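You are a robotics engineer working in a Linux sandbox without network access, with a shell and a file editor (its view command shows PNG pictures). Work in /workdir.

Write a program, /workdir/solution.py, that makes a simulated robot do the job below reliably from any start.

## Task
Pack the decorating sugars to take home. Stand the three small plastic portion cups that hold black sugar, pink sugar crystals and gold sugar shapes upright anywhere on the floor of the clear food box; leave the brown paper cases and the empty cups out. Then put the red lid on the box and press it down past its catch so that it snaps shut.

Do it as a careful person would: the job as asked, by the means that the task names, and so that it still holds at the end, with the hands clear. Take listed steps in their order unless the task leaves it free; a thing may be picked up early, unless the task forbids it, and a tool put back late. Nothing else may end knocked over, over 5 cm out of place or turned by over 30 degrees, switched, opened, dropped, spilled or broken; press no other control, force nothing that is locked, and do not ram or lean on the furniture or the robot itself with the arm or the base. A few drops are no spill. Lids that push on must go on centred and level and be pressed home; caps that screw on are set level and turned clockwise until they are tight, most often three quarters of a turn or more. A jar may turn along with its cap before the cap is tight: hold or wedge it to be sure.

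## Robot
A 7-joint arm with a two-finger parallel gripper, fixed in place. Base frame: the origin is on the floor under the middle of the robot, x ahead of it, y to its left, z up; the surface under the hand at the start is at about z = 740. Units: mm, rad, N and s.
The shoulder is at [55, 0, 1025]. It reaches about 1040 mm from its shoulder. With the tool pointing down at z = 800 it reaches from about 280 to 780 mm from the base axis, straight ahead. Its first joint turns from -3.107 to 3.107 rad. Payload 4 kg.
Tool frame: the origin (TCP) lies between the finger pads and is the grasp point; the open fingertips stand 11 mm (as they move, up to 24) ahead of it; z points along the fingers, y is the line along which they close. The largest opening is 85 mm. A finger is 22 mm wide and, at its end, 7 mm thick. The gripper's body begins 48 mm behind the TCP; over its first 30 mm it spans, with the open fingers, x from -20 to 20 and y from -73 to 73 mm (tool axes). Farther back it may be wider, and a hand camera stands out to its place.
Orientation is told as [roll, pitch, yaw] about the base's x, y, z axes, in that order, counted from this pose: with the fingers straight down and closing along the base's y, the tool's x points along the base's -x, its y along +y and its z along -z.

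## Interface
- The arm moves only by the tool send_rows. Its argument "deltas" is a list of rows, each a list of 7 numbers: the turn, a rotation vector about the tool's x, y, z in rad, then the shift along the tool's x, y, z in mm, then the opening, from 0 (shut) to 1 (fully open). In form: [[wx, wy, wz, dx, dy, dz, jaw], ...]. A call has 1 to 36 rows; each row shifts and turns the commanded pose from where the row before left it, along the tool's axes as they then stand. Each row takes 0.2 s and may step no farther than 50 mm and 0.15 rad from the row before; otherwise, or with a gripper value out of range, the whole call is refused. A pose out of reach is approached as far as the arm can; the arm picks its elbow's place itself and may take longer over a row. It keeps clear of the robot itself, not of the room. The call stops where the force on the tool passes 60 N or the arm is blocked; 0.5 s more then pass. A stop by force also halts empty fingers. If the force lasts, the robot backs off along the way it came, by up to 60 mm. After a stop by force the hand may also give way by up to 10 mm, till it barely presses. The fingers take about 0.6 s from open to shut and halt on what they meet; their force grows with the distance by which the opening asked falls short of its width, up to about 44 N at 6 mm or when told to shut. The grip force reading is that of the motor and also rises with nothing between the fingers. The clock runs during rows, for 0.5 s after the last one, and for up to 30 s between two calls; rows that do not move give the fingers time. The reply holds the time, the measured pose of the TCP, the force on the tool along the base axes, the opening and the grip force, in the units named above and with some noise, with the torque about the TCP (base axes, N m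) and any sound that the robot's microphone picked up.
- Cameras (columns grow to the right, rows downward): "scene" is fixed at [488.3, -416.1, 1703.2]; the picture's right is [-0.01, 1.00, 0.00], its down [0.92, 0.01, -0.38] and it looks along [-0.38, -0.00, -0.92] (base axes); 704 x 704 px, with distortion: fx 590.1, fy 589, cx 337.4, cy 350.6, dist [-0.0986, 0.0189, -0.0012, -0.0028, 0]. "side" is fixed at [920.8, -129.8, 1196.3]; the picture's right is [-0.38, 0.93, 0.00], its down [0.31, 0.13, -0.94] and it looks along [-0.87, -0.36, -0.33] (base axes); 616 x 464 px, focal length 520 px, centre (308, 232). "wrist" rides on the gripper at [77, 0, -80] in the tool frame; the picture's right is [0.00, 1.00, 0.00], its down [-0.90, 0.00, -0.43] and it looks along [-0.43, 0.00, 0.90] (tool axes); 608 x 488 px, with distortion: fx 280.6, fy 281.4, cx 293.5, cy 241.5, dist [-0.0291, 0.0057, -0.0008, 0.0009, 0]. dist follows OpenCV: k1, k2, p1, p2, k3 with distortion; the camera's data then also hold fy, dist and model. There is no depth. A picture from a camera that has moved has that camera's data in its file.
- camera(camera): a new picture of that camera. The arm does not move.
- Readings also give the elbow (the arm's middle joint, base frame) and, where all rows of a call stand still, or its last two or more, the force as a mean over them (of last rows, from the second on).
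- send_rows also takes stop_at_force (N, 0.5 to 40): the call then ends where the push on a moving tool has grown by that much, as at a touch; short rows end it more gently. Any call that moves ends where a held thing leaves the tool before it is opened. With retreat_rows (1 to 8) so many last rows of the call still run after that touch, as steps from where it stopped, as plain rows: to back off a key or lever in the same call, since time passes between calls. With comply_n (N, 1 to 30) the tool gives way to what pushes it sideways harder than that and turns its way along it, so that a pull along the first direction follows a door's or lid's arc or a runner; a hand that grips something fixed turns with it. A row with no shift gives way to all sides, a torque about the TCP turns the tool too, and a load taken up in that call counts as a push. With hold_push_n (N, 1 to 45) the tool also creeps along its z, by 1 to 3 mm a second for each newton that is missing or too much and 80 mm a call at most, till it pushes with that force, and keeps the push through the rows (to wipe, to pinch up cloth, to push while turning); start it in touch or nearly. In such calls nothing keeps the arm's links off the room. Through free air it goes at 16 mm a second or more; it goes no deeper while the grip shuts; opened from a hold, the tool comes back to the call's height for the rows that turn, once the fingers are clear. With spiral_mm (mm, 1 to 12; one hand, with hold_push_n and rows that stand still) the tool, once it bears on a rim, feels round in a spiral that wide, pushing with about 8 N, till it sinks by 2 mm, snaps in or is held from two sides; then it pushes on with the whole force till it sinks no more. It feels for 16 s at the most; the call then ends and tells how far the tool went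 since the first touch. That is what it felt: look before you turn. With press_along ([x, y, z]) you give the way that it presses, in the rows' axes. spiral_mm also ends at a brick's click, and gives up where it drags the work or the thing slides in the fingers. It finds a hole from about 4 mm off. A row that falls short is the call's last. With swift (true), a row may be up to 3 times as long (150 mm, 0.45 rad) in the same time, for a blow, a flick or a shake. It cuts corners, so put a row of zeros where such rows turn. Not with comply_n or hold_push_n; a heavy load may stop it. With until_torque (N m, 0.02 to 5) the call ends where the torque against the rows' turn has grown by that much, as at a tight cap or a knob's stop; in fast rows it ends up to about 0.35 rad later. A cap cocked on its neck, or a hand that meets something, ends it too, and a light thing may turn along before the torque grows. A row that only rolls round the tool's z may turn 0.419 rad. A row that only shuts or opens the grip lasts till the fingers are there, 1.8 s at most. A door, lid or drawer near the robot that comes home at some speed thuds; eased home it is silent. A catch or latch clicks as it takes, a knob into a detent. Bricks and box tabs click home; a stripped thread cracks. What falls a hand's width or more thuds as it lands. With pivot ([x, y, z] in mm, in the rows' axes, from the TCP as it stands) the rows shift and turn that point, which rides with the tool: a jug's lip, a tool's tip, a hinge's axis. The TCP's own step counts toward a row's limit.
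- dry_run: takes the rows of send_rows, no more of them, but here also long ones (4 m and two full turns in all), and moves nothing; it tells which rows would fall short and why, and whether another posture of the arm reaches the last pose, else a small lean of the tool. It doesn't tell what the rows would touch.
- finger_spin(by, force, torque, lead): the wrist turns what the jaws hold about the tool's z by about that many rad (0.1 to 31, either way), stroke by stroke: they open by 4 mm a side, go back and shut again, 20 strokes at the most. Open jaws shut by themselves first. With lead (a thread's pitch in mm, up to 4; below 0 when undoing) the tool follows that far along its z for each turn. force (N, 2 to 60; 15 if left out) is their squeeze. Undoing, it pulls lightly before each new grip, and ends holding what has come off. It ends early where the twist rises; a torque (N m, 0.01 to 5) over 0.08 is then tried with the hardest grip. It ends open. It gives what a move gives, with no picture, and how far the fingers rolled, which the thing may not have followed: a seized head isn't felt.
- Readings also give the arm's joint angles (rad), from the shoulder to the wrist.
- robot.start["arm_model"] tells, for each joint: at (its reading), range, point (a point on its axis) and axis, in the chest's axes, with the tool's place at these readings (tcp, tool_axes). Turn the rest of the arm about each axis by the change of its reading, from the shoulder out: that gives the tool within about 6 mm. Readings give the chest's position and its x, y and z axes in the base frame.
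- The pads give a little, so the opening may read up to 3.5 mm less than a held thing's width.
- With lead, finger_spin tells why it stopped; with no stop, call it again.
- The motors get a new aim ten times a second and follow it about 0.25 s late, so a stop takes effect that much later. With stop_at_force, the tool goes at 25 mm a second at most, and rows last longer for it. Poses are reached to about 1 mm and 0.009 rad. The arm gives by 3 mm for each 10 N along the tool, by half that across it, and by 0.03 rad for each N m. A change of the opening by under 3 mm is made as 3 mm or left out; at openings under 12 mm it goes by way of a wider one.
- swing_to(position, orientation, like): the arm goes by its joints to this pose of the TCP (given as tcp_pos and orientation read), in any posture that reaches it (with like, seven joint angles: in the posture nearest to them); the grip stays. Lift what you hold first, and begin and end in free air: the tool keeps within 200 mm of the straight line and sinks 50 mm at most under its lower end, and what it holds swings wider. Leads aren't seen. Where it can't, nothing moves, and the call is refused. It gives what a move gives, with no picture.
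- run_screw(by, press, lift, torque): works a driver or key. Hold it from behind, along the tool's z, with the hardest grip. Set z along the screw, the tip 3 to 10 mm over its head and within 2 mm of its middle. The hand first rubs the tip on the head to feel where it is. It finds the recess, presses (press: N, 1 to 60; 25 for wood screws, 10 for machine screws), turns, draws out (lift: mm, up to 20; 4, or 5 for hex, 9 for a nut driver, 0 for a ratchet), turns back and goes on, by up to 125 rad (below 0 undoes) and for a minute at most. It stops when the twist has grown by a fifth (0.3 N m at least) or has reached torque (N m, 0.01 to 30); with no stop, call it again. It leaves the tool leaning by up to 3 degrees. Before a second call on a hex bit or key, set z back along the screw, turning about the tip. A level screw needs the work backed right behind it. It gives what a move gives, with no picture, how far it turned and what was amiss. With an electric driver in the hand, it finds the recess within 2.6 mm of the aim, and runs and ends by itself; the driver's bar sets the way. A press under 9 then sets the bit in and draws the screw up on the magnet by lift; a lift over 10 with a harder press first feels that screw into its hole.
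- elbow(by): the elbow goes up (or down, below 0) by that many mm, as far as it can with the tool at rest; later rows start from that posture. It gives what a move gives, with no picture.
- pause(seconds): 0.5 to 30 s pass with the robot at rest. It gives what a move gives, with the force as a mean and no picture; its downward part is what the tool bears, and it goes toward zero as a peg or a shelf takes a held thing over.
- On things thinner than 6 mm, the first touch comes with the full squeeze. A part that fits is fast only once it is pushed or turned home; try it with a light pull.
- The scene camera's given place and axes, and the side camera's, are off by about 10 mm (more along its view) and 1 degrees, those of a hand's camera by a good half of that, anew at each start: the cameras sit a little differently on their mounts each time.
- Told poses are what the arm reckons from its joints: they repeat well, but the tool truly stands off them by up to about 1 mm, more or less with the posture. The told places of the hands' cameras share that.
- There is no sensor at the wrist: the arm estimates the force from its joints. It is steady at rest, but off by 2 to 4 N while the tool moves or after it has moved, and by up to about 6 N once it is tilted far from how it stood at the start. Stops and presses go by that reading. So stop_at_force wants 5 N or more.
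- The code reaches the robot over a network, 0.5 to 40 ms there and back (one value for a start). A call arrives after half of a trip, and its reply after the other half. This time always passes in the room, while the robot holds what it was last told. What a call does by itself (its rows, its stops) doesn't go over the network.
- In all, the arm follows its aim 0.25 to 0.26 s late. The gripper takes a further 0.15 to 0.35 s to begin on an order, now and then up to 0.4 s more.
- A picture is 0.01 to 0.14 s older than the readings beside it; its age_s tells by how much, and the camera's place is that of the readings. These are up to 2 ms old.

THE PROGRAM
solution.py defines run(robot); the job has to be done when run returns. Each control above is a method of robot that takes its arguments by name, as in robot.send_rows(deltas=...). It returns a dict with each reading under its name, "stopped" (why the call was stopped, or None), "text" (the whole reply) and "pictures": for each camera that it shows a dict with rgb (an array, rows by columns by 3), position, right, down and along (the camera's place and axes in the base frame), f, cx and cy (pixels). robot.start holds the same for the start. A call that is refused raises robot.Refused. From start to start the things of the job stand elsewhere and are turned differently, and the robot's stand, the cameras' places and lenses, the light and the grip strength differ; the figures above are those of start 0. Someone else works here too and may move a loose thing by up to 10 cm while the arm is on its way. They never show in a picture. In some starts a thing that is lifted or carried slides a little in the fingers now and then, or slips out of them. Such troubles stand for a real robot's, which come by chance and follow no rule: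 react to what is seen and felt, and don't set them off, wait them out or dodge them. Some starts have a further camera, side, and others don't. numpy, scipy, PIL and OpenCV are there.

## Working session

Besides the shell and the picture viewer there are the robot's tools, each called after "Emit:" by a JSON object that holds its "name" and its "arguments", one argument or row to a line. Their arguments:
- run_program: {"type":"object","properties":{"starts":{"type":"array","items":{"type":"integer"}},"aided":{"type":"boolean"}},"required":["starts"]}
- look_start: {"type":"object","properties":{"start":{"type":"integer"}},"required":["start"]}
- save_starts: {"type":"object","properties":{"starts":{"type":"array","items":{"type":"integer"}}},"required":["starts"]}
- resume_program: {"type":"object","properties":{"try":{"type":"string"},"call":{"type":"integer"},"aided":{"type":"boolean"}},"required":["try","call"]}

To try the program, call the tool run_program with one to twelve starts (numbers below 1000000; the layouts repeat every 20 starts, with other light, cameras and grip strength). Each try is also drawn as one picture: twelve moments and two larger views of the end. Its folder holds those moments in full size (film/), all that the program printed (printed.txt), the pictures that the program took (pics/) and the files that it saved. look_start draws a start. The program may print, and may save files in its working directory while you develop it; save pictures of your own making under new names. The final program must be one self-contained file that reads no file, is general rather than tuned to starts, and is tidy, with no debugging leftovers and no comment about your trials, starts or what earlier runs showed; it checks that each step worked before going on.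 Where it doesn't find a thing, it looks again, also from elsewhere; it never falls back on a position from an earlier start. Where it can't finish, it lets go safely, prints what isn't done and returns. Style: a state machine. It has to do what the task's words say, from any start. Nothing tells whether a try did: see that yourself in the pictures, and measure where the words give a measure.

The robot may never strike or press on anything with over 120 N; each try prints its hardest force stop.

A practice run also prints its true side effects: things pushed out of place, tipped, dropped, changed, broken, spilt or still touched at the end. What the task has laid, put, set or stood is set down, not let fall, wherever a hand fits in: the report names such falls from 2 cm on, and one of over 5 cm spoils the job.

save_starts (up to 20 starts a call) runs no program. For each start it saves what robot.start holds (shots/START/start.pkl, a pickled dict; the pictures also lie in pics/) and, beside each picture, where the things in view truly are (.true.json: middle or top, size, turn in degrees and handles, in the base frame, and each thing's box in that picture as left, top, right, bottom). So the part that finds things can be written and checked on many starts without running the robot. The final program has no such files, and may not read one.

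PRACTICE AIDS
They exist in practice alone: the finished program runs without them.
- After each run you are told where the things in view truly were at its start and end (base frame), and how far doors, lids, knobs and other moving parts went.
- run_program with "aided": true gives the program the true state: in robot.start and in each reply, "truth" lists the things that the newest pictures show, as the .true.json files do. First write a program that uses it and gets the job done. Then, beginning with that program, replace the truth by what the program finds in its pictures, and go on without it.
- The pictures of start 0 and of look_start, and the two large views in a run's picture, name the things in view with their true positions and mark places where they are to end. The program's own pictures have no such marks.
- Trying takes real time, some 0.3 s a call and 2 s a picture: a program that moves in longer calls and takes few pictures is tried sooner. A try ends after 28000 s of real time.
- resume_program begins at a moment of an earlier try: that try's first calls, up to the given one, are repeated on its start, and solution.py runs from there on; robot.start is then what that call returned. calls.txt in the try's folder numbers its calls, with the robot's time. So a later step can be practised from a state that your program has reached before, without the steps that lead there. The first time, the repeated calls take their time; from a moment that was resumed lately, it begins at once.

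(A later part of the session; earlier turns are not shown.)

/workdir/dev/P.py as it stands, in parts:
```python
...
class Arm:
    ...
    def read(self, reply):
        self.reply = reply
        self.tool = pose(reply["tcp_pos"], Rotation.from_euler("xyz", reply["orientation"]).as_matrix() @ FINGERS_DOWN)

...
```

```bash
cd /workdir && cat src/c_things.py
```

```text
# ---------------------------------------------------------------- the lid

def trace_lid(view, frame, reach):
    """The lid's silhouette is the shoulder of its rim, or the foot of its skirt on sides that face the camera."""
    points, normals = outline(LID_SHAPE, 3.0)
    sight = carry(np.linalg.inv(frame), view.camera()[:3, 3]) - points
    lean = np.arctan2(-(sight * normals).sum(axis=1), sight[:, 2])[:, None]
    shoulder = points + LID_FILLET * ((np.cos(lean) - 1) * normals + (np.sin(lean) - 1) * UP)
    skirt_shows = lean[:, 0] < 0
    tab_shows = skirt_shows & (np.abs(points[:, 1]) < 40)
    points = np.where(skirt_shows[:, None], points - LID_SKIRT * UP, shoulder)
    return trace(view, frame, points[~tab_shows], normals[~tab_shows], reach,
                 lambda view, pixels: -rise(sample(view.red, pixels)) / 0.03)


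def red_mask(rgb, palest):
    red, green, blue = np.moveaxis(np.nan_to_num(rgb), -1, 0)
    return (red > 0.25) & (np.maximum(green, blue) < palest * red) & (green - blue < 0.25 * (red - blue))


def spot_lid(view, centre, half, z=LID_ON_TABLE):
    """Rough pose of the largest red patch, taken as a level lid; a list, empty if there is none."""
    step = 3.0
    places = grid(centre, half, step)
    red = red_mask(view.flatten(places, z - 4), 0.75 if view.washed_out else 0.6)
    labels, _ = ndimage.label(ndimage.binary_opening(ndimage.binary_fill_holes(red), iterations=2))
    areas = np.bincount(labels.ravel(), minlength=2)[1:] * step ** 2
    if areas.max() < 5000:
        return []
    middle, (first, second), degrees = cv2.minAreaRect(places[labels == areas.argmax() + 1].astype(np.float32))
    return [level_pose(middle, z, np.radians(degrees) + (first < second) * np.pi / 2)]


def measure_lid(view, centre):
    """Pose of the lid in a close view, or None: level on the table if that fits well, else any way."""
    for rough in spot_lid(view, centre, 240):
        level = fit(view, rough, trace_lid, SLIDE_AND_TURN, (12, 6, 2))
        if level.share > 0.8:
            return level.frame
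        starts = [seen @ level_pose((0, 0), 0, turn) for z in (LID_ON_TABLE, LID_ON_BOX)
                  for seen in spot_lid(view, centre, 240, z) for turn in (0, np.pi / 2)]
        free = max((fit(view, start, trace_lid, FREE, (24, 12, 6, 2)) for start in starts), key=lambda f: f.share)
        if free.share > 0.6:
            flat = abs(free.frame[2, 3] - LID_ON_TABLE) < 4 and slope_of(free.frame) < 0.05
            return level_pose(free.frame[:2, 3], LID_ON_TABLE, yaw_of(free.frame)) if flat else free.frame
    return None


def same_end(frame, other):
    """The pose of a box or lid, turned by half a turn if that brings it nearer to the other pose."""
    return frame if frame[:3, 0] @ other[:3, 0] > 0 else frame @ HALF_TURN


def correct_hand_camera(sightings):
    """Mount of the hand camera, and the lid's pose, that agree best with fits of the lid in several views."""
    edges = [sighting.edges for sighting in sightings]
    frame, mount = sightings[0].frame, np.zeros(6)
    for _ in range(3):
        def unpack(values, start=frame):
            return moved(start, np.r_[values[:2], 0, 0, 0, values[2]] * UNITS), values[3:] * UNITS

        def errors(values):
            return np.concatenate([misses(e, *unpack(values)) for e in edges] + [values[3:] / MOUNT_SPREAD])

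        frame, mount = unpack(least_squares(errors, np.r_[0, 0, 0, mount / UNITS], loss="soft_l1", f_scale=0.5).x)
        for e in edges:
            e.view.mount = mount
        edges = [trace_lid(e.view, frame, 3) for e in edges]
    return mount, frame, min(share_on(e, frame) for e in edges)


# ---------------------------------------------------------------- the box

def box_steepness(view, pixels):
    """The clear plastic darkens a pale ground and lightens a dark one."""
    profiles = sample(view.grey, pixels)
    return rise(profiles) * np.sign(profiles[:, -4:].mean(axis=1, keepdims=True) - 0.55) / 0.006


def trace_box(view, frame, reach):
    """The box's silhouette is its rim, or its foot on sides that are seen from far outside."""
    points, normals = outline(BOX_SHAPE, 3.0)
    sight = carry(np.linalg.inv(frame), view.camera()[:3, 3]) - points
    foot_shows = BOX_FOOT[1] * (sight * normals).sum(axis=1) > BOX_FOOT[0] * sight[:, 2]
    points = points - foot_shows[:, None] * (BOX_FOOT[0] * normals + BOX_FOOT[1] * UP)
    return trace(view, frame, points, normals, reach, box_steepness)


def fit_box(view, rough, spread=3.0, turns=(0.0,)):
    """The rim has an inner edge too, so the fit begins from several places round the rough pose."""
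    shifts = grid((0, 0), spread, 6.0).reshape(-1, 2).tolist() + [[0, 0]]
    fits = [fit(view, rough @ level_pose(shift, 0, turn), trace_box, SLIDE_AND_TURN, (4, 2, 2), swell=1.0)
            for shift in shifts for turn in turns]
    return max(fits, key=lambda found: found.share)


def spot_box(view, centre, half):
    """Rough poses of the best outlines of the box's size that have something pale inside."""
    step = 3.0
    fine = grid(centre, half, step / 2)
    places, rgb = fine[::2, ::2], cv2.GaussianBlur(view.flatten(fine, BOX_RIM), (3, 3), 0)[::2, ::2]
    grey = rgb.mean(axis=2)
    coloured = np.ptp(rgb, axis=2) > 0.2
    usable = ~ndimage.binary_dilation(coloured | (np.abs(grey - 0.55) < 0.08))
    sign = np.sign(np.nan_to_num(grey) - 0.55) * usable
    directions = [part * sign for part in edge_directions(grey, 0.7, 0.008)]
    pale = cv2.blur(((grey > 0.55) & ~coloured).astype(np.float32), (int(110 / step),) * 2)
    yaws = np.radians(np.arange(0, 180, 3))
    scores = np.array([outline_score(directions, BOX_SHAPE, yaw, step) for yaw in yaws])
    cells = peaks(scores.max(axis=0) * np.clip(pale / 0.4, 0, 1), 200 / step, 0.42)
    return [level_pose(places[cell], BOX_RIM, yaws[scores[:, cell[0], cell[1]].argmax()]) for cell in cells[:3]]


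def measure_box(view, centre, half, least):
    """Pose of the box's rim, if at least that share of its outline shows, or None."""
    for rough in spot_box(view, centre, half):
        found = fit_box(view, rough)
        for spread, turns in ((6.0, (-0.07, 0.07)), (12.0, (0, np.pi / 2))):
            if found.share < 0.85:
                found = max(found, fit_box(view, rough, spread, turns), key=lambda option: option.share)
        print("          box", place_of(found.frame), np.degrees([yaw_of(found.frame)]), round(found.share, 2))  #D
        if found.share > least:
            return found.frame
    return None


def rim_in_sight(view, box):
    """Length of unbroken rim that shows at the box's ends or at its sides, whichever is less.

    Both count, because a box that has slid along its sides still fits them.
    """
    def steepness(view, pixels):
        return ndimage.median_filter(np.nan_to_num(box_steepness(view, pixels)), (7, 1), mode="wrap") / 1.5

    step = 3.0
    edges = trace(view, box, *outline(BOX_SHAPE, step), 3, steepness)
    points = edges.points[np.abs(misses(edges, box)) < 1.2]
    return step * (np.abs(points[:, :2]) + 8 > BOX_SHAPE[:2]).sum(axis=0).min()


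# ---------------------------------------------------------------- the cups

def trace_cup(view, frame, reach):
    return trace(view, frame, *outline(MOUTH_SHAPE, 2.0), reach,
                 lambda view, pixels: rise(sample(view.grey, pixels)) / 0.01)


def sugar_mask(rgb, sugar):
    red, green, blue = np.moveaxis(np.nan_to_num(rgb, nan=1.0), -1, 0)
    if sugar == "black":
        return np.maximum(red, green) < 0.35
    if sugar == "pink":
        return (blue - green > 0.03) & (red - green > 0.04) & (green > 0.6 * red)
    return (blue < 0.72 * red) & (green - blue > 0.4 * (red - blue)) & (green < 0.92 * red) & (red > 0.25)


def spot_rims(view, centre, half, floor=TABLE):
    """Scores and places of the pale, cup-sized rims over a floor."""
    step = 1.0 if half < 200 else 1.5
    places = grid(centre, half, step)
    grey = view.flatten(places, floor + CUP_HEIGHT).mean(axis=2)
    faint = 0.003 if view.washed_out else 0.008
    rings = outline_score(edge_directions(grey, 0.9 / step, faint * step), MOUTH_SHAPE, 0, step)
    circle = outline((CUP_RADIUS,) * 3, 4.0)[0][None, :, :2]
    for cell in peaks(rings, 25 / step, 0.45):
        rim = view.flatten(places[cell] + circle, floor + CUP_HEIGHT)[0]
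        pale = np.mean((rim.min(axis=1) > 0.55) & (np.ptp(rim, axis=1) < 0.17))
        yield rings[cell] * min(1, pale / 0.7), places[cell]


def spot_cups(view, centre, half, sugar, floor=TABLE):
    """Rough poses of the rims that have this sugar on their bottom, best first."""
    bottom = grid((0, 0), 12, 1.5)
    disc = np.hypot(bottom[..., 0], bottom[..., 1]) <= 12
    full, least = (0.35, 0.45) if view.washed_out else (0.5, 0.55)
    found = [(score * min(1, sugar_mask(view.flatten(xy + bottom, floor + 6)[disc], sugar).mean() / full), xy)
             for score, xy in spot_rims(view, centre, half, floor)]
    found.sort(key=lambda entry: -entry[0])
    return [level_pose(xy, floor + CUP_HEIGHT, 0) for score, xy in found[:3] if score > least]


def measure_cup(view, centre, half, sugar, floor=TABLE):
    """Pose of the rim of the upright cup with this sugar in a close view, or None."""
    for rough in spot_cups(view, centre, half, sugar, floor):
        found = fit(view, rough, trace_cup, SLIDE, (2, 2))
        if found.share > 0.3:
            return found.frame if gap(found.frame, rough) < 1.5 else rough
    return None


def shows_held_cup(view, tool, sugar):
    places = grid(place_of(tool), 15, 1.5)
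    print("          in hand", round(sugar_mask(view.flatten(places, tool[2, 3] - CUP_HEIGHT), sugar).mean(), 2))  #D
    return sugar_mask(view.flatten(places, tool[2, 3] - CUP_HEIGHT), sugar).mean() > 0.05


def clutter_near(view, centre):
    """Round a cup: the middles of other cups, places that the fingers must shun, and some that they had better."""
    rims = [xy for score, xy in spot_rims(view, centre, 90) if score > 0.55 and np.hypot(*(xy - centre[:2])) > 38]
    places = grid(centre, 70, 2.0)
    rgb = np.nan_to_num(view.flatten(places, TABLE + CUP_HEIGHT), nan=1.0)
    coloured = rgb.min(axis=2) < 0.62 * rgb.max(axis=2)
    warm = coloured & (rgb[..., 0] > rgb[..., 1]) & (rgb[..., 0] > rgb[..., 2])
    beyond = np.hypot(*(places - centre[:2]).transpose(2, 0, 1)) > CUP_RADIUS
    return rims, *[places[ndimage.binary_opening(mask, np.ones((3, 3))) & beyond]
                   for mask in (warm, coloured | (rgb.max(axis=2) < 0.3))]


# ---------------------------------------------------------------- the fixed cameras

def find_landmarks(view, lids, cups):
    """Pairs of edges in a fixed camera's view and the poses that the hand camera gave for the same things."""
    pairs = [(fit(view, same_end(rough, lid), trace_lid, SLIDE_AND_TURN, (6, 3, 2)), lid)
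             for lid in lids for rough in spot_lid(view, lid[:2, 3], 150)]
    for sugar, cup in cups.items():
        pairs += [(fit(view, rough, trace_cup, SLIDE, (2, 2)), cup)
                  for rough in spot_cups(view, cup[:2, 3], 60, sugar, cup[2, 3] - CUP_HEIGHT)[:1]]
    return [(found.edges, frame) for found, frame in pairs if found.share > 0.4 and gap(found.frame, frame) < 55]


def correct_fixed_camera(landmarks):
    def errors(values):
        return np.concatenate([misses(edges, frame, values * UNITS) for edges, frame in landmarks]
                              + [values / MOUNT_SPREAD])

    return least_squares(errors, np.zeros(6), loss="soft_l1", f_scale=0.5).x * UNITS
```

```bash
cd /workdir && cat src/d_arm.py src/e_plan.py
```

```text
# ---------------------------------------------------------------- the arm

SHOULDER = np.array([60.0, 0.0, 1025.0])
SWEEP = (-2.4, 1.6)         # azimuths in which the arm stays clear of the robot's own mast
WRIST_TO_TCP = 310.0
FINGERS_DOWN = np.diag([-1.0, 1.0, -1.0])
HAND_CAMERA = np.array([77.0, 0.0, -80.0])
FINGERTIP = 24.0            # ahead of the TCP, with the fingers nearly shut
OPEN = 85.0
LIGHT_GRIP = 0.65
ROW_TIME = 0.2


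class Stopped(Exception):
    """A move ended early."""


class GiveUp(Exception):
    """The job can't be finished."""


def azimuth(place):
    return np.arctan2(place[1] - SHOULDER[1], place[0] - SHOULDER[0])


def hand_pose(place, heading, tilt=0.0):
    """Tool pose with the camera on the heading's side; with tilt the fingers point that way too."""
    return pose(place, rot(z=heading + np.pi) @ rot(y=tilt) @ FINGERS_DOWN)


def tilt_of(tool):
    return slope_of(tool @ pose(axes=FINGERS_DOWN))


def polar(tool):
    """Azimuth, radius and height of the tool about the shoulder, the twist of the last joint, and the lean."""
    place, axes = place_of(tool), tool[:3, :3] @ FINGERS_DOWN
    yaw = np.arctan2(axes[1, 0] - axes[0, 1], axes[0, 0] + axes[1, 1])
    lean = Rotation.from_matrix(rot(z=-yaw) @ axes).as_rotvec()[:2]
    twist = wrap(yaw - azimuth(place) - np.pi)
    return np.array([azimuth(place), np.hypot(*(place - SHOULDER)[:2]), place[2], twist, *lean])


def from_polar(values):
    angle, radius, z, twist, *lean = values
    place = [SHOULDER[0] + radius * np.cos(angle), SHOULDER[1] + radius * np.sin(angle), z]
    return pose(place, rot(z=angle + np.pi + twist) @ rot(*lean) @ FINGERS_DOWN)


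def reachable(*tools):
    for tool in tools:
        wrist = place_of(tool) - WRIST_TO_TCP * tool[:3, 2] - SHOULDER
        _, radius, _, twist, *_ = polar(tool)
        if not (262 < np.linalg.norm(wrist) < 718 and np.hypot(*wrist[:2]) > 150 and radius > 170
                and abs(twist) < 2.65):
            return False
    return True


class Arm:
    def __init__(self, robot):
        self.robot = robot
        self.jaw = OPEN
        self.read(robot.start)

    def read(self, reply):
        self.reply = reply
        self.tool = pose(reply["tcp_pos"], Rotation.from_euler("xyz", reply["orientation"]).as_matrix() @ FINGERS_DOWN)

    def send(self, poses, rest, feel):
        """Runs through poses, one a row. With feel it stops at a touch of that force and tells whether it did."""
        rows, before = [], self.tool
        for after in poses:
            shift = before[:3, :3].T @ (place_of(after) - place_of(before))
            rows.append([*turn_between(before, after), *shift, self.jaw / OPEN])
            before = after
        rows += [[0, 0, 0, 0, 0, 0, self.jaw / OPEN]] * rest
        options = {"stop_at_force": feel} if feel else {}
        for first in range(0, len(rows), 36):
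            self.read(self.robot.send_rows(deltas=np.array(rows[first:first + 36], float).tolist(), **options))
            reason = self.reply["stopped"]
            if reason and feel and "force" in reason:
                return True
            if reason:
                raise Stopped(reason)
        return False

    def glide(self, *goals, speed=80.0, spin=0.3, rest=1, feel=None):
        """Straight lines from goal to goal."""
        poses, before = [], self.tool
        for goal in goals:
            shift, turn = place_of(goal) - place_of(before), turn_between(before, goal)
            count = int(max(np.linalg.norm(shift) / speed, np.linalg.norm(turn) / spin) / ROW_TIME) + 1
            poses += [pose(place_of(before) + part * shift, before[:3, :3] @ rot(*(part * turn)))
                      for part in np.arange(1, count + 1) / count]
            before = goal
        return self.send(poses, rest, feel)

    def settle(self, goal, tolerance=0.8):
        """Repeats a short move until the tool stands at the goal."""
        for _ in range(3):
            off = np.linalg.norm(place_of(goal) - place_of(self.tool))
            if max(off, 100 * np.linalg.norm(turn_between(self.tool, goal))) < tolerance:
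                return
            self.glide(goal)
        if np.linalg.norm(place_of(goal) - place_of(self.tool)) > 3:
            raise Stopped("the arm fell short of its goal")

    def swing(self, goal, gently=False):
        """A long move round the shoulder that eases in and out and keeps the last joint within its range."""
        speed, spin = (120.0, 0.42) if gently else (220.0, 0.7)
        start, end = polar(self.tool), polar(goal)
        joint = self.reply["joint angles"][6]
        start[3] = joint + wrap(start[3] - joint)
        change = end - start
        length = np.linalg.norm([change[0] * max(start[1], end[1]), change[1], change[2]])
        angle = np.linalg.norm([change[0] + change[3], change[4], change[5]])
        count = int(max(length / speed, angle / spin) / ROW_TIME) + 1
        legs = count // 33 + 1
        ticks = np.arange(1, -(-count // legs) + 3)
        parts = np.cumsum(np.minimum(np.minimum(ticks, ticks[::-1]), 3))
        for leg in range(legs):
            self.send([from_polar(start + (leg + part) / legs * change) for part in parts / parts[-1]], 1, None)

    def rise_to(self, z, **options):
        if self.tool[2, 3] < z - 2:
            self.glide(raised(self.tool, z - self.tool[2, 3]), **options)

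    def press(self, limit, sound):
        """Pushes down in small steps, up to a force, and tells whether the sound was heard."""
        for _ in range(24):
            self.glide(raised(self.tool, -1.5), rest=2)
            if sound in str(self.reply.get("heard")):
                return True
            if self.reply["force"][2] > limit:
                break
        return False

    def grip(self, width):
        self.jaw = width
        self.send([], 2, None)
        return self.reply["opening"]

    def squeeze(self):
        """The grip force, as a mean over a few readings."""
        forces = [self.reply["finger_force"]]
        for _ in range(3):
            self.send([], 1, None)
            forces.append(self.reply["finger_force"])
        return np.mean(forces)

    def grip_lightly(self, widest, narrowest):
        """Closes a millimetre at a time, each time from a wider opening, and tells whether it came to hold a thing."""
        width = widest
        while width > narrowest:
            self.grip(width + 4)
            reached = self.grip(width)
            force = self.squeeze()
            print("          grip", round(width, 1), reached, round(force, 2))  #D
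            if force > LIGHT_GRIP:
                return True
            width = reached - 1
        return False


# ---------------------------------------------------------------- where the hand goes

CUP_APPROACH, CUP_RELEASE = 52.0, 48.0                                      # openings of the fingers
CUP_WIDEST, CUP_NARROWEST = 41.5, 38.0                                      # a hard grip would crack the cup
CUP_GRIP_HEIGHT = CUP_HEIGHT + 3.0
CARRY_HEIGHT = BOX_RIM + 62.0
SLOTS = np.array([[-10.0, 25.0], [-10.0, -25.0], [38.0, 0.0]])              # for the cups, in the box's frame

LID_APPROACH = 24.0
LID_PINCH = LID_RIM_WIDTH / 2 - LID_SHAPE[0]
HOOK_TILT = 0.21
IN_PINCH = np.vstack([FREE[[0, 1, 3, 5]], FREE[4] + LID_PINCH * UNITS[4] * FREE[2]])     # how a held lid can slide


def viewpoint(xy, height, twist, aside, tilts=(0.25, 0.12, 0.0, 0.4, 0.55)):
    """Tool pose that shows a place to the hand camera from about that height, or None."""
    for change in (0, 0.4, -0.4, 0.8, -0.8, 1.3, -1.3, 1.9, -1.9):
        for tilt in tilts:
            tool = hand_pose([xy[0], xy[1], TABLE + 20], azimuth(xy) + twist + change, tilt)
            sight = tool[:3, :3] @ [-np.sin(0.25), 0, np.cos(0.25)]
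            tool = pose(-sight * (height - TABLE - 20)) @ tool @ pose([0, aside, 0] - HAND_CAMERA)
            if reachable(tool):
                return tool
    return None


def hand_points(opening):
    """Points on the outside of the fingers, their links, the palm and the camera, in the tool's frame."""
    tip = np.interp(opening, [25, 42, 55, 85], [24, 22.3, 20, 11])
    up = np.array([0, 10, 19, 24, 33, 42, 51, 60, 70])
    out = np.interp(up, [19, 24, 51], [8, 17, 31]) + opening / 2
    wide = np.interp(up, [19, 24, 51], [11, 14, 20])
    points = [np.c_[across * wide, side * out, tip - up] for across in (-1, -0.5, 0, 0.5, 1) for side in (-1, 1)]
    points += [[[x, side * opening / 2, tip - up] for x in (-11, 0, 11) for side in (-1, 1) for up in (0, 10)]]
    points += [[[x, y, -65] for x in (60, 95) for y in (-45, 0, 45)]]
    return np.vstack(points)


def room_beside(points, places, top):
    """Least distance from each set of points to posts that stand at the places and end at a height."""
    if len(places) == 0:
        return np.full(points.shape[:-2], np.inf)
    sideways = cdist(points.reshape(-1, 3)[:, :2], places).min(axis=1).reshape(points.shape[:-1])
    return np.where(points[..., 2] > top + 3, np.inf, sideways).min(axis=-1)


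def room_outside_box(points, box):
    local = carry(np.linalg.inv(box), points)
    return np.maximum(outside(BOX_SHAPE, local), local[..., 2]).min(axis=-1)


def room_inside_box(local):
    """Least distance of each set of points, given in the box's frame, from its walls."""
    sideways = -outside(BOX_SHAPE, local) - BOX_FLANGE + BOX_TAPER * np.minimum(local[..., 2], 0)
    return np.maximum(sideways, local[..., 2]).min(axis=-1)


def plan_grasp(cup, other_cups, clutter, box):
    """Score and tool pose of the grasp that leaves the fingers most room and leans the hand least."""
    place, top = place_of(cup) + (CUP_GRIP_HEIGHT - CUP_HEIGHT) * UP, TABLE + CUP_HEIGHT
    rims, solid, doubtful = clutter
    hand = hand_points(CUP_APPROACH)
    best = (-np.inf, None)
    for twist in np.radians(np.arange(-100, 101, 5)):
        for tilt in np.arange(0, 0.56, 0.05):
            tool = hand_pose(place, azimuth(place) + twist, tilt)
            if reachable(tool, raised(tool, CARRY_HEIGHT - place[2])):
                points = carry(tool, hand)
                room = min(room_beside(points, other_cups + rims, top) - CUP_RADIUS, room_beside(points, solid, top),
                           room_beside(points, doubtful, top) + 4, room_outside_box(points, box), 10)
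                best = max(best, (room - 8 * tilt - 0.3 * abs(twist), tool), key=lambda option: option[0])
                break
    return best


def plan_release(tilt, box, packed):
    """Tool pose, in the box's frame, that stands a cup clear of the walls and the packed cups, or None."""
    spots = grid((0, 0), 46, 2.0).reshape(-1, 2)
    spots = np.c_[spots, np.full(len(spots), BOX_FLOOR + CUP_GRIP_HEIGHT - BOX_RIM)]
    cups = np.array([cup[:2, 3] for cup in packed]).reshape(-1, 2)
    cup_room = np.minimum(room_inside_box(spots[:, None] - CUP_GRIP_HEIGHT * UP) - 17,
                          room_beside(spots[:, None], cups, 0) - 2 * CUP_RADIUS)
    spots, cup_room = spots[cup_room > 0], cup_room[cup_room > 0]
    free = [slot for slot in SLOTS if all(np.hypot(*(slot - cup)) > 25 for cup in cups)]
    astray = np.hypot(*(spots[:, :2] - (free or SLOTS)[0]).T)
    options = []
    for heading in np.radians(np.arange(0, 360, 15)):
        points = carry(hand_pose([0, 0, 0], heading, tilt), hand_points(CUP_RELEASE)) + spots[:, None]
        room = np.minimum.reduce([cup_room, room_inside_box(points),
                                  room_beside(points, cups, BOX_FLOOR + CUP_HEIGHT - BOX_RIM) - CUP_RADIUS])
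        scores = np.where(room > 0.5, np.minimum(room, 6) - 0.2 * astray, -np.inf)
        for index in np.argsort(-scores)[:30]:
            local = hand_pose(spots[index], heading, tilt)
            tool = box @ local
            if np.isfinite(scores[index]) and reachable(tool, raised(tool, CARRY_HEIGHT - tool[2, 3])):
                options.append((scores[index] - 0.3 * abs(polar(tool)[3]), local))
                break
    return max(options, key=lambda option: option[0])[1] if options else None


def hook_pose(box, beyond, above, tilt):
    """Pose of the lid, far end down by tilt, with that end so far beyond and above its seat on the box."""
    hinge = np.array([LID_SHAPE[0] - 2, 0, BOX_RIM - LID_ON_BOX])
    return box @ pose([hinge[0] + beyond, 0, above], rot(y=tilt)) @ pose(-hinge)


def staging_pose(box):
    """Pose of the held lid that covers only the box's far half, so that the hand camera sees both."""
    return hook_pose(box, 85, 42, 0)


def way_clear(lid, box):
    """Level shift that takes a lid on the table out from under the box's rim."""
    away = (place_of(lid) - place_of(box)) * [1, 1, 0]
    rim = carry(np.linalg.inv(box) @ lid, outline(LID_SHAPE, 5.0)[0])
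    return away / np.linalg.norm(away) * 1.4 * np.clip(6 - outside(BOX_SHAPE, rim).min(), 0, 20)


def plan_pinch(lid, box):
    """The lid and the box, each with the end first that suits the arm, and the tool's pose in the lid's frame."""
    options = []
    for lid_end in (lid, lid @ HALF_TURN):
        for heading in (np.pi / 2, -np.pi / 2):
            pinch = hand_pose([LID_PINCH, 0, FINGERTIP - LID_RECESS], heading)
            pick = lid_end @ pinch
            room = room_outside_box(carry(pick, hand_points(LID_APPROACH)), box)
            for box_end in (box, box @ HALF_TURN):
                path = [staging_pose(box_end), hook_pose(box_end, 20, 25, HOOK_TILT), hook_pose(box_end, -10, 0, 0)]
                tools = [pick, raised(pick, 100)] + [frame @ pinch for frame in path]
                twists = np.array([polar(tool)[3] for tool in tools])
                if reachable(*tools):
                    turn = abs(twists[0] - twists[2] + polar(pick)[0] - polar(tools[2])[0])
                    cost = turn + np.abs(twists).max() + max(0, 8 - room)
                    options.append((cost, lid_end, box_end, pinch))
    return min(options, key=lambda option: option[0])[1:] if options else None
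```

```bash
cd /workdir && cat src/f_job.py
```

```text
# ---------------------------------------------------------------- the job

HIGH, CLOSE, VERY_CLOSE = TABLE + 410.0, TABLE + 280.0, TABLE + 215.0       # heights of the hand camera
ROOM = np.array([300.0, 0.0])
MUCH_RIM, SOME_RIM = 85.0, 12.0     # of the box, that show past the hand from above it and from inside it
PRESS_LIMIT = 52.0
TRIES = {"calibrate": 4, "find_box": 20, "find_cups": 14, "pinch_lid": 14, "seat_lid": 10, "press_lid": 5,
         "recover": 16}
np.set_printoptions(precision=1, suppress=True, linewidth=200)  #D


class Job:
    """A state machine: each state is a method that returns the next one, or None at the end."""

    def __init__(self, robot):
        self.robot, self.arm = robot, Arm(robot)
        self.mounts = {camera: np.zeros(6) for camera in robot.start["pictures"]}
        self.landmarks = []         # that correct the scene camera
        self.calibrated = False
        self.glare = False          # the hand camera is so bright that the clear box may not show
        self.blind = False          # the box didn't show, and its pose comes from the scene camera
        self.false_alarm = False    # the box seemed to have moved under the held thing, but it hadn't
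        self.box = self.lid = None
        self.cups = {}              # sugar: last known pose of the cups on the table
        self.packed = {}            # sugar: pose in the box's frame
        self.sugar = self.grasp = self.release = None
        self.doubted = None         # a cup that didn't show from just above it
        self.lid_home = None        # where the lid last lay on the table
        self.lid_in_hand = None     # the lid's pose in the tool's frame
        self.holding = None
        self.shut = False

    def run(self):
        state, visits = self.calibrate, Counter()
        while state:
            name = state.__name__
            visits[name] += 1
            if visits[name] > TRIES.get(name, 30):
                raise GiveUp(f"the step '{name}' failed too often")
            print(f"{self.arm.reply['clock']:6.1f} s  {name}")
            try:
                state = state()
            except (Stopped, self.robot.Refused) as trouble:
                print("          stopped:", trouble)
                state = self.recover

    # ---- looking

    def picture(self, camera="wrist"):
        view = View(self.robot.camera(camera=camera)["pictures"][camera], self.mounts[camera])
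        self.glare = self.glare or (camera == "wrist" and view.washed_out)
        return view

    def travel(self, tool):
        """Goes to a pose in free air, making height before a long way."""
        if gap(tool, self.arm.tool) > 60:
            self.arm.rise_to(CARRY_HEIGHT, speed=150)
        self.arm.swing(tool, gently=self.holding is not None)

    def look(self, xy, height, twist=0.0, aside=0.0):
        """A view of a place with the hand camera, or None if the arm can't get there. A held thing stays level."""
        arm = self.arm
        if self.holding:
            aside = 150 * np.sign(self.lid_in_hand[1, 3]) if self.holding == "lid" else 0
            tool = viewpoint(xy, height + 50, polar(arm.tool)[3], aside, [tilt_of(arm.tool)])
        else:
            arm.jaw = OPEN
            tool = viewpoint(xy, height, twist, aside)
        if tool is None:
            return None
        self.travel(tool)
        return self.picture()

    def leads(self, spot, last_seen):
        """Places where a thing may be: where it was, where the fixed cameras show it, then all over the table."""
        if last_seen is not None:
            yield last_seen[:2, 3]
        for camera in sorted(set(self.mounts) - {"wrist"}):
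            for rough in spot(self.picture(camera), ROOM, 900):
                yield rough[:2, 3]
        middle = 0.0 if self.lid is None else azimuth(place_of(self.lid))
        for turn in (0, 0.6, -0.6, 1.2, -1.2, 1.8, -1.8):
            for radius in (400, 700):
                if SWEEP[0] < middle + turn < SWEEP[1]:
                    yield from_polar([middle + turn, radius, 0, 0, 0, 0])[:2, 3]

    def search(self, spot, last_seen):
        """Yields a thing's last pose, then rough ones that the hand camera sees from high above all things."""
        if last_seen is not None:
            yield last_seen
        for xy in self.leads(spot, last_seen):
            with suppress(Stopped):
                self.arm.rise_to(min(HIGH - 100, self.arm.tool[2, 3] + 70), speed=150)
            view = self.look(xy, HIGH)
            if view is not None:
                yield from spot(view, xy, 300)[:2]

    def survey_box(self, cups):
        """Pose of the box from the scene camera, corrected on the lid and the given cups, or None."""
        arm = self.arm
        middle = azimuth(place_of(self.lid if self.box is None else self.box))
        for side in sorted((middle + 1.1, middle - 1.1), key=abs):
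            arm.rise_to(HIGH - 130, speed=150)
            attitude = polar(arm.tool)[3:] if self.holding else (0, 0, 0)
            self.travel(from_polar([np.clip(side, *SWEEP), 420 if self.holding else 300, HIGH - 80, *attitude]))
            view = self.picture("scene")
            self.landmarks += find_landmarks(view, [] if self.landmarks else [self.lid], {**self.cups, **cups})
            if self.landmarks:
                self.mounts["scene"] = view.mount = correct_fixed_camera(self.landmarks)
                print("          survey", len(self.landmarks), view.mount / UNITS)  #D
                box = measure_box(view, *((ROOM, 900) if self.box is None else (self.box[:2, 3], 300)), 0.62)
                if box is not None:
                    return box
        return None

    def cups_in(self, view, box):
        """Poses of the cups that stand upright in the box."""
        found = {sugar: measure_cup(view, box[:2, 3], 85, sugar, BOX_FLOOR) for sugar in SUGARS}
        return {sugar: cup for sugar, cup in found.items()
                if cup is not None and outside(BOX_SHAPE, place_of(np.linalg.inv(box) @ cup)) < -15}

    def box_still_there(self, view, least):
        """Tells whether that much rim shows past a held thing where the box was, and follows small shifts."""
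        if self.blind:
            view, least = self.picture("scene"), min(least, 45)
        found = fit_box(view, self.box)
        length = rim_in_sight(view, found.frame)
        print("          still", place_of(np.linalg.inv(self.box) @ found.frame)[:2], round(found.share, 2), length)  #D
        if length > MUCH_RIM and found.share > 0.42 and not self.blind:
            self.box = found.frame
        return length > least or self.false_alarm

    def lid_still_held(self, view):
        """Tells whether the lid sits well in the fingers, and follows small slides."""
        expected = self.arm.tool @ self.lid_in_hand
        found = fit(view, expected, trace_lid, IN_PINCH, (24, 12, 6, 2))
        rim = outline(LID_SHAPE, 20.0)[0]
        print("          held", place_of(np.linalg.inv(expected) @ found.frame), np.degrees(turn_between(expected, found.frame)), round(found.share, 2))  #D
        if found.share > 0.25 and np.linalg.norm(carry(found.frame, rim) - carry(expected, rim), axis=1).max() > 2:
            self.lid_in_hand = np.linalg.inv(self.arm.tool) @ found.frame
        return found.share > 0.25 and tilt_of(self.lid_in_hand) < 0.15

    def lid_is_on_box(self):
        return abs(self.lid[2, 3] - LID_ON_BOX) < 4 and slope_of(self.lid) < 0.045

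    def locate_lid(self, height):
        for rough in self.search(spot_lid, self.lid):
            near = gap(rough, self.arm.tool) < 150
            view = self.look(rough[:2, 3], height, np.clip(polar(self.arm.tool)[3], -2, 2) if near else 0)
            found = measure_lid(view, rough[:2, 3]) if view else None
            if found is not None:
                self.lid = same_end(found, self.lid)
                print("          lid", place_of(self.lid), np.degrees([yaw_of(self.lid), slope_of(self.lid)]))  #D
                return
        raise GiveUp("the lid wasn't found")

    # ---- states: getting ready

    def calibrate(self):
        """Corrects the hand camera's mount from views of the lid."""
        for rough in self.search(spot_lid, self.lid):
            self.lid, sightings = rough, []
            for height, twist, aside in ((HIGH, 0, 0), (CLOSE - 30, 1.5, 50), (CLOSE - 30, 0, -50),
                                         (CLOSE - 30, -1.5, 50)):
                view = self.look(rough[:2, 3], height, twist, aside)
                for seen in spot_lid(view, rough[:2, 3], 240) if view else []:
                    self.lid = same_end(seen, rough)
                    sightings.append(fit(view, self.lid, trace_lid, SLIDE_AND_TURN, (12, 6)))
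            if len(sightings) < 3:
                continue
            mount, lid, share = correct_hand_camera(sightings)
            print("          mount", np.round(mount / UNITS, 2).tolist(), place_of(lid), np.degrees([yaw_of(lid)]), round(share, 2), self.glare)  #D
            if share < 0.6:
                return self.calibrate
            self.mounts["wrist"], self.calibrated = mount, True
            self.lid = self.lid_home = lid
            return self.find_box
        raise GiveUp("the lid wasn't found")

    def find_box(self):
        first = self.box is None
        if first and self.glare:
            self.box = self.survey_box({})
        for rough in self.search(spot_box, self.box):
            view = self.look(rough[:2, 3], CLOSE)
            box = measure_box(view, rough[:2, 3], 210, 0.65) if view else None
            self.blind = box is None
            if self.blind and view and self.glare:
                box = rough if first and rough is self.box else self.survey_box(self.cups_in(view, rough))
            if box is not None:
                break
        else:
            raise GiveUp("the box wasn't found")
        self.false_alarm = self.holding is not None and gap(box, self.box) < 6
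        self.box = same_end(box, level_pose((0, 0), 0, azimuth(place_of(box))) if first else self.box)
        if self.holding:
            return self.carry_cup if self.holding == "cup" else self.carry_lid
        seen = self.cups_in(view, self.box)
        for twist in (1.2, -1.2):
            if not set(self.packed) <= set(seen):
                view = self.look(self.box[:2, 3], VERY_CLOSE + 20, twist)
                seen.update(self.cups_in(view, self.box) if view else {})
        seen = {sugar: np.linalg.inv(self.box) @ cup for sugar, cup in seen.items()}
        self.packed = {**self.packed, **seen} if self.glare else seen
        print("          packed", *[f"{s} {c[:2, 3].round()}" for s, c in seen.items()])  #D
        self.cups = {sugar: cup for sugar, cup in self.cups.items() if sugar not in self.packed}
        return self.pinch_lid if len(self.packed) == len(SUGARS) else self.find_cups

    # ---- states: the cups

    def find_cups(self):
        """Looks closely at the next cup and its neighbours and chooses the one with most room to grasp."""
        wanted = [sugar for sugar in SUGARS if sugar not in self.packed]
        sought = next(iter(self.cups), wanted[0])

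        def on_table(cup):
            return cup is not None and outside(BOX_SHAPE, place_of(np.linalg.inv(self.box) @ cup)) > 0

        for rough in filter(on_table, self.search(partial(spot_cups, sugar=sought), self.cups.get(sought))):
            view = self.look(rough[:2, 3], VERY_CLOSE)
            seen = {sugar: measure_cup(view, rough[:2, 3], 170, sugar) for sugar in wanted} if view else {}
            seen = {sugar: cup for sugar, cup in seen.items() if on_table(cup)}
            if sought in seen:
                break
        else:
            raise GiveUp(f"the cup of {sought} sugar wasn't found standing upright")
        self.cups.update(seen)
        if gap(seen[sought], rough) > 50:
            return self.find_cups
        plans = []
        for sugar, cup in seen.items():
            if gap(cup, rough) < 100:
                others = [other[:2, 3] for name, other in self.cups.items() if name != sugar]
                plans.append((*plan_grasp(cup, others, clutter_near(view, place_of(cup)), self.box), sugar))
        score, self.grasp, self.sugar = max(plans, key=lambda plan: plan[0])
        if self.grasp is None:
            raise GiveUp(f"the cup of {sought} sugar is out of reach")
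        print("          grasp", self.sugar, round(score, 1), round(tilt_of(self.grasp), 2))  #D
        return self.pick_cup

    def pick_cup(self):
        arm, cup = self.arm, self.cups[self.sugar]
        arm.jaw = CUP_APPROACH
        arm.swing(raised(self.grasp, 50))
        now = measure_cup(self.picture(), cup[:2, 3], 45, self.sugar)
        print("          again", None if now is None else place_of(now) - place_of(cup))  #D
        if now is None and self.doubted is not None and gap(cup, self.doubted) < 3:
            now = cup
        if now is None or gap(now, cup) > 4:
            self.doubted = cup
            return self.find_cups
        self.grasp = pose(place_of(now) - place_of(cup)) @ self.grasp
        arm.glide(raised(self.grasp, 25))
        arm.glide(self.grasp, speed=50)
        arm.settle(self.grasp)
        if not arm.grip_lightly(CUP_WIDEST, CUP_NARROWEST):
            return self.recover
        self.holding = "cup"
        arm.glide(raised(self.grasp, 8), speed=25, rest=0)
        arm.rise_to(CARRY_HEIGHT)
        if shows_held_cup(self.picture(), arm.tool, self.sugar):
            return self.carry_cup
        if arm.squeeze() > LIGHT_GRIP / 2:
            return self.put_cup_back
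        self.holding = None
        return self.find_cups

    def carry_cup(self):
        self.release = plan_release(tilt_of(self.grasp), self.box, self.packed.values())
        if self.release is None:
            raise GiveUp(f"the cup of {self.sugar} sugar has no place in the box that the hand reaches")
        goal = self.box @ self.release
        self.travel(raised(goal, CARRY_HEIGHT - goal[2, 3]))
        return self.stand_cup

    def set_cup_down(self, goal):
        arm = self.arm
        arm.glide(raised(goal, 6), speed=50)
        arm.glide(goal, speed=20)
        arm.grip(CUP_RELEASE)
        self.holding = None
        arm.glide(raised(goal, 30), speed=50, rest=0)
        arm.rise_to(CARRY_HEIGHT)

    def stand_cup(self):
        """Lowers the cup in stages, each time making sure that the box is still under it."""
        for height, least in ((CARRY_HEIGHT, MUCH_RIM), (BOX_RIM + CUP_GRIP_HEIGHT + 8, MUCH_RIM),
                              (BOX_RIM + 8, SOME_RIM)):
            goal = self.box @ self.release
            self.arm.glide(raised(goal, height - goal[2, 3]))
            if not self.box_still_there(self.picture(), least):
                self.arm.rise_to(CARRY_HEIGHT)
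                return self.find_box
        self.set_cup_down(self.box @ self.release)
        self.packed[self.sugar] = pose(place_of(self.release))
        return self.find_box

    def put_cup_back(self):
        self.travel(raised(self.grasp, CARRY_HEIGHT - self.grasp[2, 3]))
        self.set_cup_down(self.grasp)
        return self.find_cups

    # ---- states: the lid

    def pinch_lid(self):
        """Takes the lid by the raised rim at one end: one finger in its recess, the other outside."""
        arm = self.arm
        self.locate_lid(CLOSE)
        if self.lid_is_on_box():
            return self.press_lid
        plan = plan_pinch(self.lid, self.box)
        if plan is None:
            raise GiveUp("the lid is out of reach")
        self.lid, box, pinch = plan
        if box[:3, 0] @ self.box[:3, 0] < 0:
            self.box, self.packed = box, {sugar: HALF_TURN @ cup for sugar, cup in self.packed.items()}
        on_table = self.lid[2, 3] < LID_ON_TABLE + 1
        arm.jaw = LID_APPROACH
        arm.swing(self.lid @ raised(pinch, 90))
        now = fit(self.picture(), self.lid, trace_lid, SLIDE_AND_TURN if on_table else FREE, (6, 2))
        print("          again", place_of(now.frame) - place_of(self.lid), round(now.share, 2))  #D
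        if now.share < 0.5:
            return self.pinch_lid
        self.lid = now.frame
        arm.glide(self.lid @ raised(pinch, 14))
        arm.settle(self.lid @ raised(pinch, 14))
        now = fit(self.picture(), self.lid, trace_lid, SLIDE_AND_TURN, (8, 2))
        print("          again", place_of(now.frame) - place_of(self.lid), round(now.share, 2))  #D
        if now.share < 0.25 or gap(now.frame, self.lid) > 3:
            return self.recover
        if on_table:
            self.lid_home = self.lid
            arm.glide(self.lid @ raised(pinch, -5), speed=10, feel=5)
            arm.glide(raised(arm.tool, -1.5), rest=0)
        else:
            arm.glide(self.lid @ raised(pinch, -1), speed=10, feel=5)
        width = arm.grip(0)
        now = fit(self.picture(), self.lid, trace_lid, SLIDE_AND_TURN, (12, 6, 2))
        print("          pinched", width, place_of(np.linalg.inv(self.lid) @ now.frame), np.degrees(turn_between(self.lid, now.frame)), round(now.share, 2), np.round(arm.tool[2, 3], 1))  #D
        if abs(width - LID_RIM_WIDTH) > 3 or now.share < 0.25:
            return self.recover
        self.holding, self.lid, self.lid_in_hand = "lid", now.frame, np.linalg.inv(arm.tool) @ now.frame
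        if on_table:
            arm.glide(raised(arm.tool, 5), speed=25, rest=0)
            arm.glide(pose(way_clear(self.lid, self.box)) @ arm.tool, speed=25, rest=0)
        arm.rise_to(max(CARRY_HEIGHT + 8, arm.tool[2, 3] + 30), speed=50)
        return self.carry_lid if self.lid_still_held(self.picture()) else self.put_lid_back

    def lid_tool(self, lid):
        return lid @ np.linalg.inv(self.lid_in_hand)

    def carry_lid(self):
        goal = self.lid_tool(staging_pose(self.box))
        if not reachable(goal, self.lid_tool(hook_pose(self.box, 20, 25, HOOK_TILT))):
            return self.put_lid_back
        self.travel(goal)
        view = self.picture()
        if not self.lid_still_held(view):
            return self.put_lid_back
        return self.seat_lid if self.box_still_there(view, MUCH_RIM) else self.find_box

    def seat_lid(self):
        """Hooks the far tab over the box's rim, draws it home, and lowers the near end past the rim."""
        arm = self.arm

        def tool(beyond, above, tilt):
            return self.lid_tool(hook_pose(self.box, beyond, above, tilt))

        drawn = -10 if self.blind else -7
        way_in = [tool(20, 28, HOOK_TILT), tool(20, 3, HOOK_TILT), tool(drawn + 6, 3, HOOK_TILT)]
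        arm.glide(way_in[0])
        arm.glide(way_in[1], tool(6, 3, HOOK_TILT), speed=35)
        arm.glide(way_in[2], speed=20)
        levelling = [tool(drawn + 6 * part, 3, part * HOOK_TILT) for part in np.linspace(1, 0, 14)[1:]]
        touched = arm.glide(*levelling, tool(drawn, -6, 0), speed=20, feel=6)
        for side in (2, -2, 3, None):
            self.lid = arm.tool @ self.lid_in_hand
            too_high = carry(self.lid, np.array([LID_PINCH, 0, 0]))[2] - LID_ON_BOX
            print("          near end", touched, round(too_high, 1), arm.reply["force"])  #D
            if touched and too_high < 4:
                self.box = level_pose(self.lid[:2, 3], BOX_RIM, yaw_of(self.lid))
                self.open_from_lid()
                return self.press_lid
            if not touched or too_high > 13 or side is None:
                break
            touched = self.shake_lid_in(side)
        arm.glide(raised(arm.tool, 3), *reversed(way_in), speed=30)
        return self.put_lid_back if self.blind else self.find_box

    def shake_lid_in(self, side):
        """Slides the lid to and fro to bring its skirt off the rim, then lowers it till it touches."""
        arm = self.arm
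        shakes = ((0, side), (0, -side), (0, 0), (2, 0), (-1, 0))
        arm.glide(*[pose(self.box[:3, :3] @ [x, y, 1.5]) @ arm.tool for x, y in shakes], speed=10)
        lid = arm.tool @ self.lid_in_hand
        return arm.glide(self.lid_tool(level_pose(lid[:2, 3], LID_ON_BOX - 6, yaw_of(lid))), speed=12, feel=6)

    def open_from_lid(self):
        self.arm.grip(LID_APPROACH)
        self.holding = None
        self.arm.rise_to(CARRY_HEIGHT + 10)

    def put_lid_back(self):
        arm = self.arm
        goal = self.lid_home @ hand_pose([LID_PINCH, 0, FINGERTIP - LID_RECESS], yaw_of(np.linalg.inv(self.lid_in_hand)))
        droop = -min(carry(goal @ self.lid_in_hand, outline(LID_SHAPE, 20.0)[0])[:, 2].min() - LID_ON_TABLE, 0)
        self.travel(raised(goal, CARRY_HEIGHT + 8 + droop - goal[2, 3]))
        self.lid = self.lid_home
        arm.glide(raised(goal, 15 + droop), speed=50)
        arm.glide(raised(goal, -2), speed=20, feel=6)
        self.open_from_lid()
        return self.find_box

    def press_lid(self):
        """Presses the lid's middle, then if need be its ends, with the shut fingers until it snaps."""
        arm = self.arm
        self.locate_lid(CLOSE + 30)
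        if not self.lid_is_on_box():
            return self.pinch_lid
        arm.jaw = 0
        for along in (0, 50, -50):
            spot = self.lid @ pose([along, 0, 0])
            tool = from_polar([*polar(spot)[:2], LID_ON_BOX - LID_RECESS + FINGERTIP, polar(arm.tool)[3], 0, 0])
            arm.swing(raised(tool, 20))
            arm.glide(raised(tool, -6), speed=12, feel=5)
            print("          touch", round(arm.tool[2, 3] - tool[2, 3], 1))  #D
            if arm.tool[2, 3] > tool[2, 3] + 3:
                break
            self.shut = arm.press(PRESS_LIMIT, "snap")
            print("          pressed", self.shut, arm.reply["force"][2], round(arm.tool[2, 3] - tool[2, 3], 1))  #D
            arm.glide(raised(tool, 35))
            if self.shut:
                break
        arm.rise_to(CARRY_HEIGHT + 10)
        return self.check_lid if self.shut else self.press_lid

    def check_lid(self):
        self.locate_lid(CLOSE + 30)
        self.shut = self.lid_is_on_box()
        return None if self.shut else self.pinch_lid

    # ---- trouble

    def recover(self):
        """After a move that ended early or a thing that slipped: gets clear and takes up the job again."""
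        arm = self.arm
        if self.holding == "lid":
            self.lid = arm.tool @ self.lid_in_hand
        if "left the tool" in str(arm.reply["stopped"]) or arm.reply["opening"] < 5:
            self.holding = None
        if self.holding is None:
            arm.grip(max(arm.jaw, LID_APPROACH if arm.jaw <= LID_APPROACH else CUP_RELEASE))
        arm.rise_to(max(CARRY_HEIGHT + 10, min(arm.tool[2, 3] + 30, HIGH - 80)), speed=50)
        if not self.calibrated:
            return self.calibrate
        if self.holding:
            return self.carry_cup if self.holding == "cup" else self.carry_lid
        return self.pinch_lid if len(self.packed) == len(SUGARS) else self.find_box

    def let_go(self):
        """Puts back what the hand holds and lifts the hand clear."""
        try:
            if self.holding == "cup":
                self.put_cup_back()
            elif self.holding == "lid":
                self.put_lid_back()
            self.arm.rise_to(CARRY_HEIGHT + 30)
        except (Stopped, self.robot.Refused) as trouble:
            print("The hand could not get clear:", trouble)


def run(robot):
    job = Job(robot)
    try:
        job.run()
        print("Done: the three cups are in the box and its lid has snapped shut.")
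    except GiveUp as reason:
        job.let_go()
        missing = [f"the cup of {sugar} sugar is not packed" for sugar in SUGARS if sugar not in job.packed]
        print(f"Gave up, because {reason}. Not done:", "; ".join(missing + ["the lid is not shut"]))
```

Emit:
{"name": "run_program", "arguments": {
  "starts": [5]
}}

```text
start 5: the program ran to its end; ended at 230 s after 185 calls; force stops 0; side effects: none; picture: runs/038_start5/film.png
truly, at the start (base frame, mm): portion cup of black sugar middle [797.0, 33.0, 755.0], turned 90.0 degrees; box top [414.0, -93.0, 744.0], turned -17.0 degrees; portion cup of pink sugar crystals middle [825.0, 73.0, 755.0], turned 90.0 degrees; portion cup of gold sugar shapes middle [853.0, 142.0, 755.0], turned -169.0 degrees; take-home box middle [414.0, -93.0, 774.0], turned -17.0 degrees; lid middle [480.0, 290.0, 758.0], turned 90.0 degrees; wiping cloth middle [692.0, 288.0, 741.0], its own corners [[776.0, 198.0, 742.0], [781.0, 367.0, 742.0], [613.0, 374.0, 741.0], [608.0, 205.0, 741.0]], 100% lying open
truly, at the end (base frame, mm): portion cup of black sugar middle [400.0, -68.0, 759.0], turned 141.0 degrees; box top [405.0, -92.0, 744.0], turned -17.0 degrees; portion cup of pink sugar crystals middle [389.0, -116.0, 759.0], turned -12.0 degrees; portion cup of gold sugar shapes middle [441.0, -103.0, 759.0], turned 164.0 degrees; take-home box middle [405.0, -92.0, 774.0], turned -17.0 degrees; lid middle [405.0, -92.0, 806.0], turned 163.0 degrees; table sponge middle [637.0, -215.0, 756.0]; frog pattern card middle [755.0, -100.0, 740.0], its own corners [[825.0, -208.0, 740.0], [826.0, 8.0, 740.0], [686.0, 8.0, 740.0], [685.0, -208.0, 740.0]], 100% lying open; baking case of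 rainbow sprinkles middle [724.0, 53.0, 755.0], turned 90.0 degrees
   0.0 s  calibrate
          mount [2.78, 5.4, -3.47, -0.56, 0.86, -0.05] [480.  289.9 767. ] [89.9] 0.96 True
  17.8 s  find_box
          survey 1 [ -0.8  -0.1 -23.9   1.4   0.1   0.7]
          box [411.7 -94.  808. ] [162.9] 0.75
          packed
  28.6 s  find_cups
          grasp black 4.1 0.15
  35.9 s  pick_cup
          again [ 0.1 -0.5  0. ]
          grip 41.5 41.4 0.6
          grip 40.4 41.1 1.52
          in hand 0.56
  51.8 s  carry_cup
  56.7 s  stand_cup
          still [0.1 0.1] 0.48 108.0
          still [ 0.3 -0. ] 0.54 141.0
          still [0.2 0.1] 0.58 156.0
  67.7 s  find_box
          survey 3 [  9.5 -33.  -30.5  -1.6  -0.8   0.3]
          box [416.  -93.2 808. ] [163.3] 0.89
          packed black [-14.  22.]
  76.1 s  find_cups
          grasp pink 7.9 0.25
  81.9 s  pick_cup
          again [-0.  -0.4  0. ]
          grip 41.5 42.2 0.08
          grip 41.2 41.4 0.85
          in hand 0.39
  98.1 s  carry_cup
 103.8 s  stand_cup
          still [ 0.2 -0.4] 0.66 75.0
          still [-0.  -0.1] 0.68 81.0
          still [ 0.1 -0.3] 0.66 63.0
 114.7 s  find_box
          survey 6 [  4.7 -15.8 -27.7  -0.   -0.4   0.3]
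          box [414.7 -94.  808. ] [163.3] 0.95
          packed black [-12.  20.] pink [ -8. -28.]
 123.0 s  find_cups
          grasp gold 7.2 0.35
 129.0 s  pick_cup
          again [-0.3 -0.   0. ]
          grip 41.5 41.1 0.02
          grip 40.1 40.7 0.6
          grip 39.7 40.3 1.55
          in hand 0.49
 149.3 s  carry_cup
 155.1 s  stand_cup
          still [ 0.1 -0.8] 0.43 66.0
          still [4.4 2.6] 0.42 93.0
          still [-0.8 -0.1] 0.56 96.0
 165.9 s  find_box
          survey 9 [  3.3 -23.1 -28.6  -0.7  -0.3   0.3]
          box [414.5 -93.2 808. ] [163.2] 0.89
          packed black [-12.  22.] pink [ -6. -28.] gold [38.  0.]
 172.2 s  pinch_lid
          lid [480. 290. 767.] [89.8  0. ]
          again [ 0.4 -0.1  0. ] 0.94
          again [0.  0.1 0. ] 0.57
          pinched 11.8 [-0.9  0.8  0. ] [0. 0. 0.] 0.43 787.6
          held [0.5 0.1 0.4] [-0.5 -0.3  0. ] 0.54
 190.5 s  carry_lid
          held [ 0.5 -0.3  0.3] [ 0.5 -0.2  0.1] 0.53
          still [0.8 3.2] 0.41 63.0
 196.7 s  seat_lid
          near end True -0.1 [0.6, -0.2, 3.5]
 208.1 s  press_lid
          lid [405.8 -91.2 816.7] [-16.7   0.6]
          touch -0.1
          pressed True 32.2 -1.5
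 228.2 s  check_lid
          lid [405.2 -91.7 815. ] [-16.6   0.6]
Done: the three cups are in the box and its lid has snapped shut.
```

```bash
cd /workdir && grep -v '#D$' dev/P.py > /tmp/f.py && awk 'length>120{print FILENAME": "FNR": "length}' /tmp/f.py; python3 -m pyflakes /tmp/f.py 2>&1 | head; python3 - <<'E'
import re,ast
s=open('/tmp/f.py').read()
t=ast.parse(s)
names=set()
for n in ast.walk(t):
    if isinstance(n,(ast.FunctionDef,ast.ClassDef)): names.add(n.name)
    if isinstance(n,ast.Name) and isinstance(n.ctx,ast.Store): names.add(n.id)
    if isinstance(n,ast.Attribute) and isinstance(n.ctx,ast.Store): names.add(n.attr)
    if isinstance(n,ast.alias): names.add(n.asname or n.name)
for n in sorted(names):
    if len(re.findall(r'\b'+re.escape(n)+r'\b',s))<2: print('once:',n)
E
```

```text
/tmp/f.py: 1179: 121
python3.13: No module named pyflakes
```

```bash
cd /workdir && grep -H "near end" runs/0[2-3]*/printed.txt | awk '{print $1,$4,$5}' | sed 's#runs/##; s#/printed.txt:##' | column -c 200
```

```text
bash: column: command not found
```

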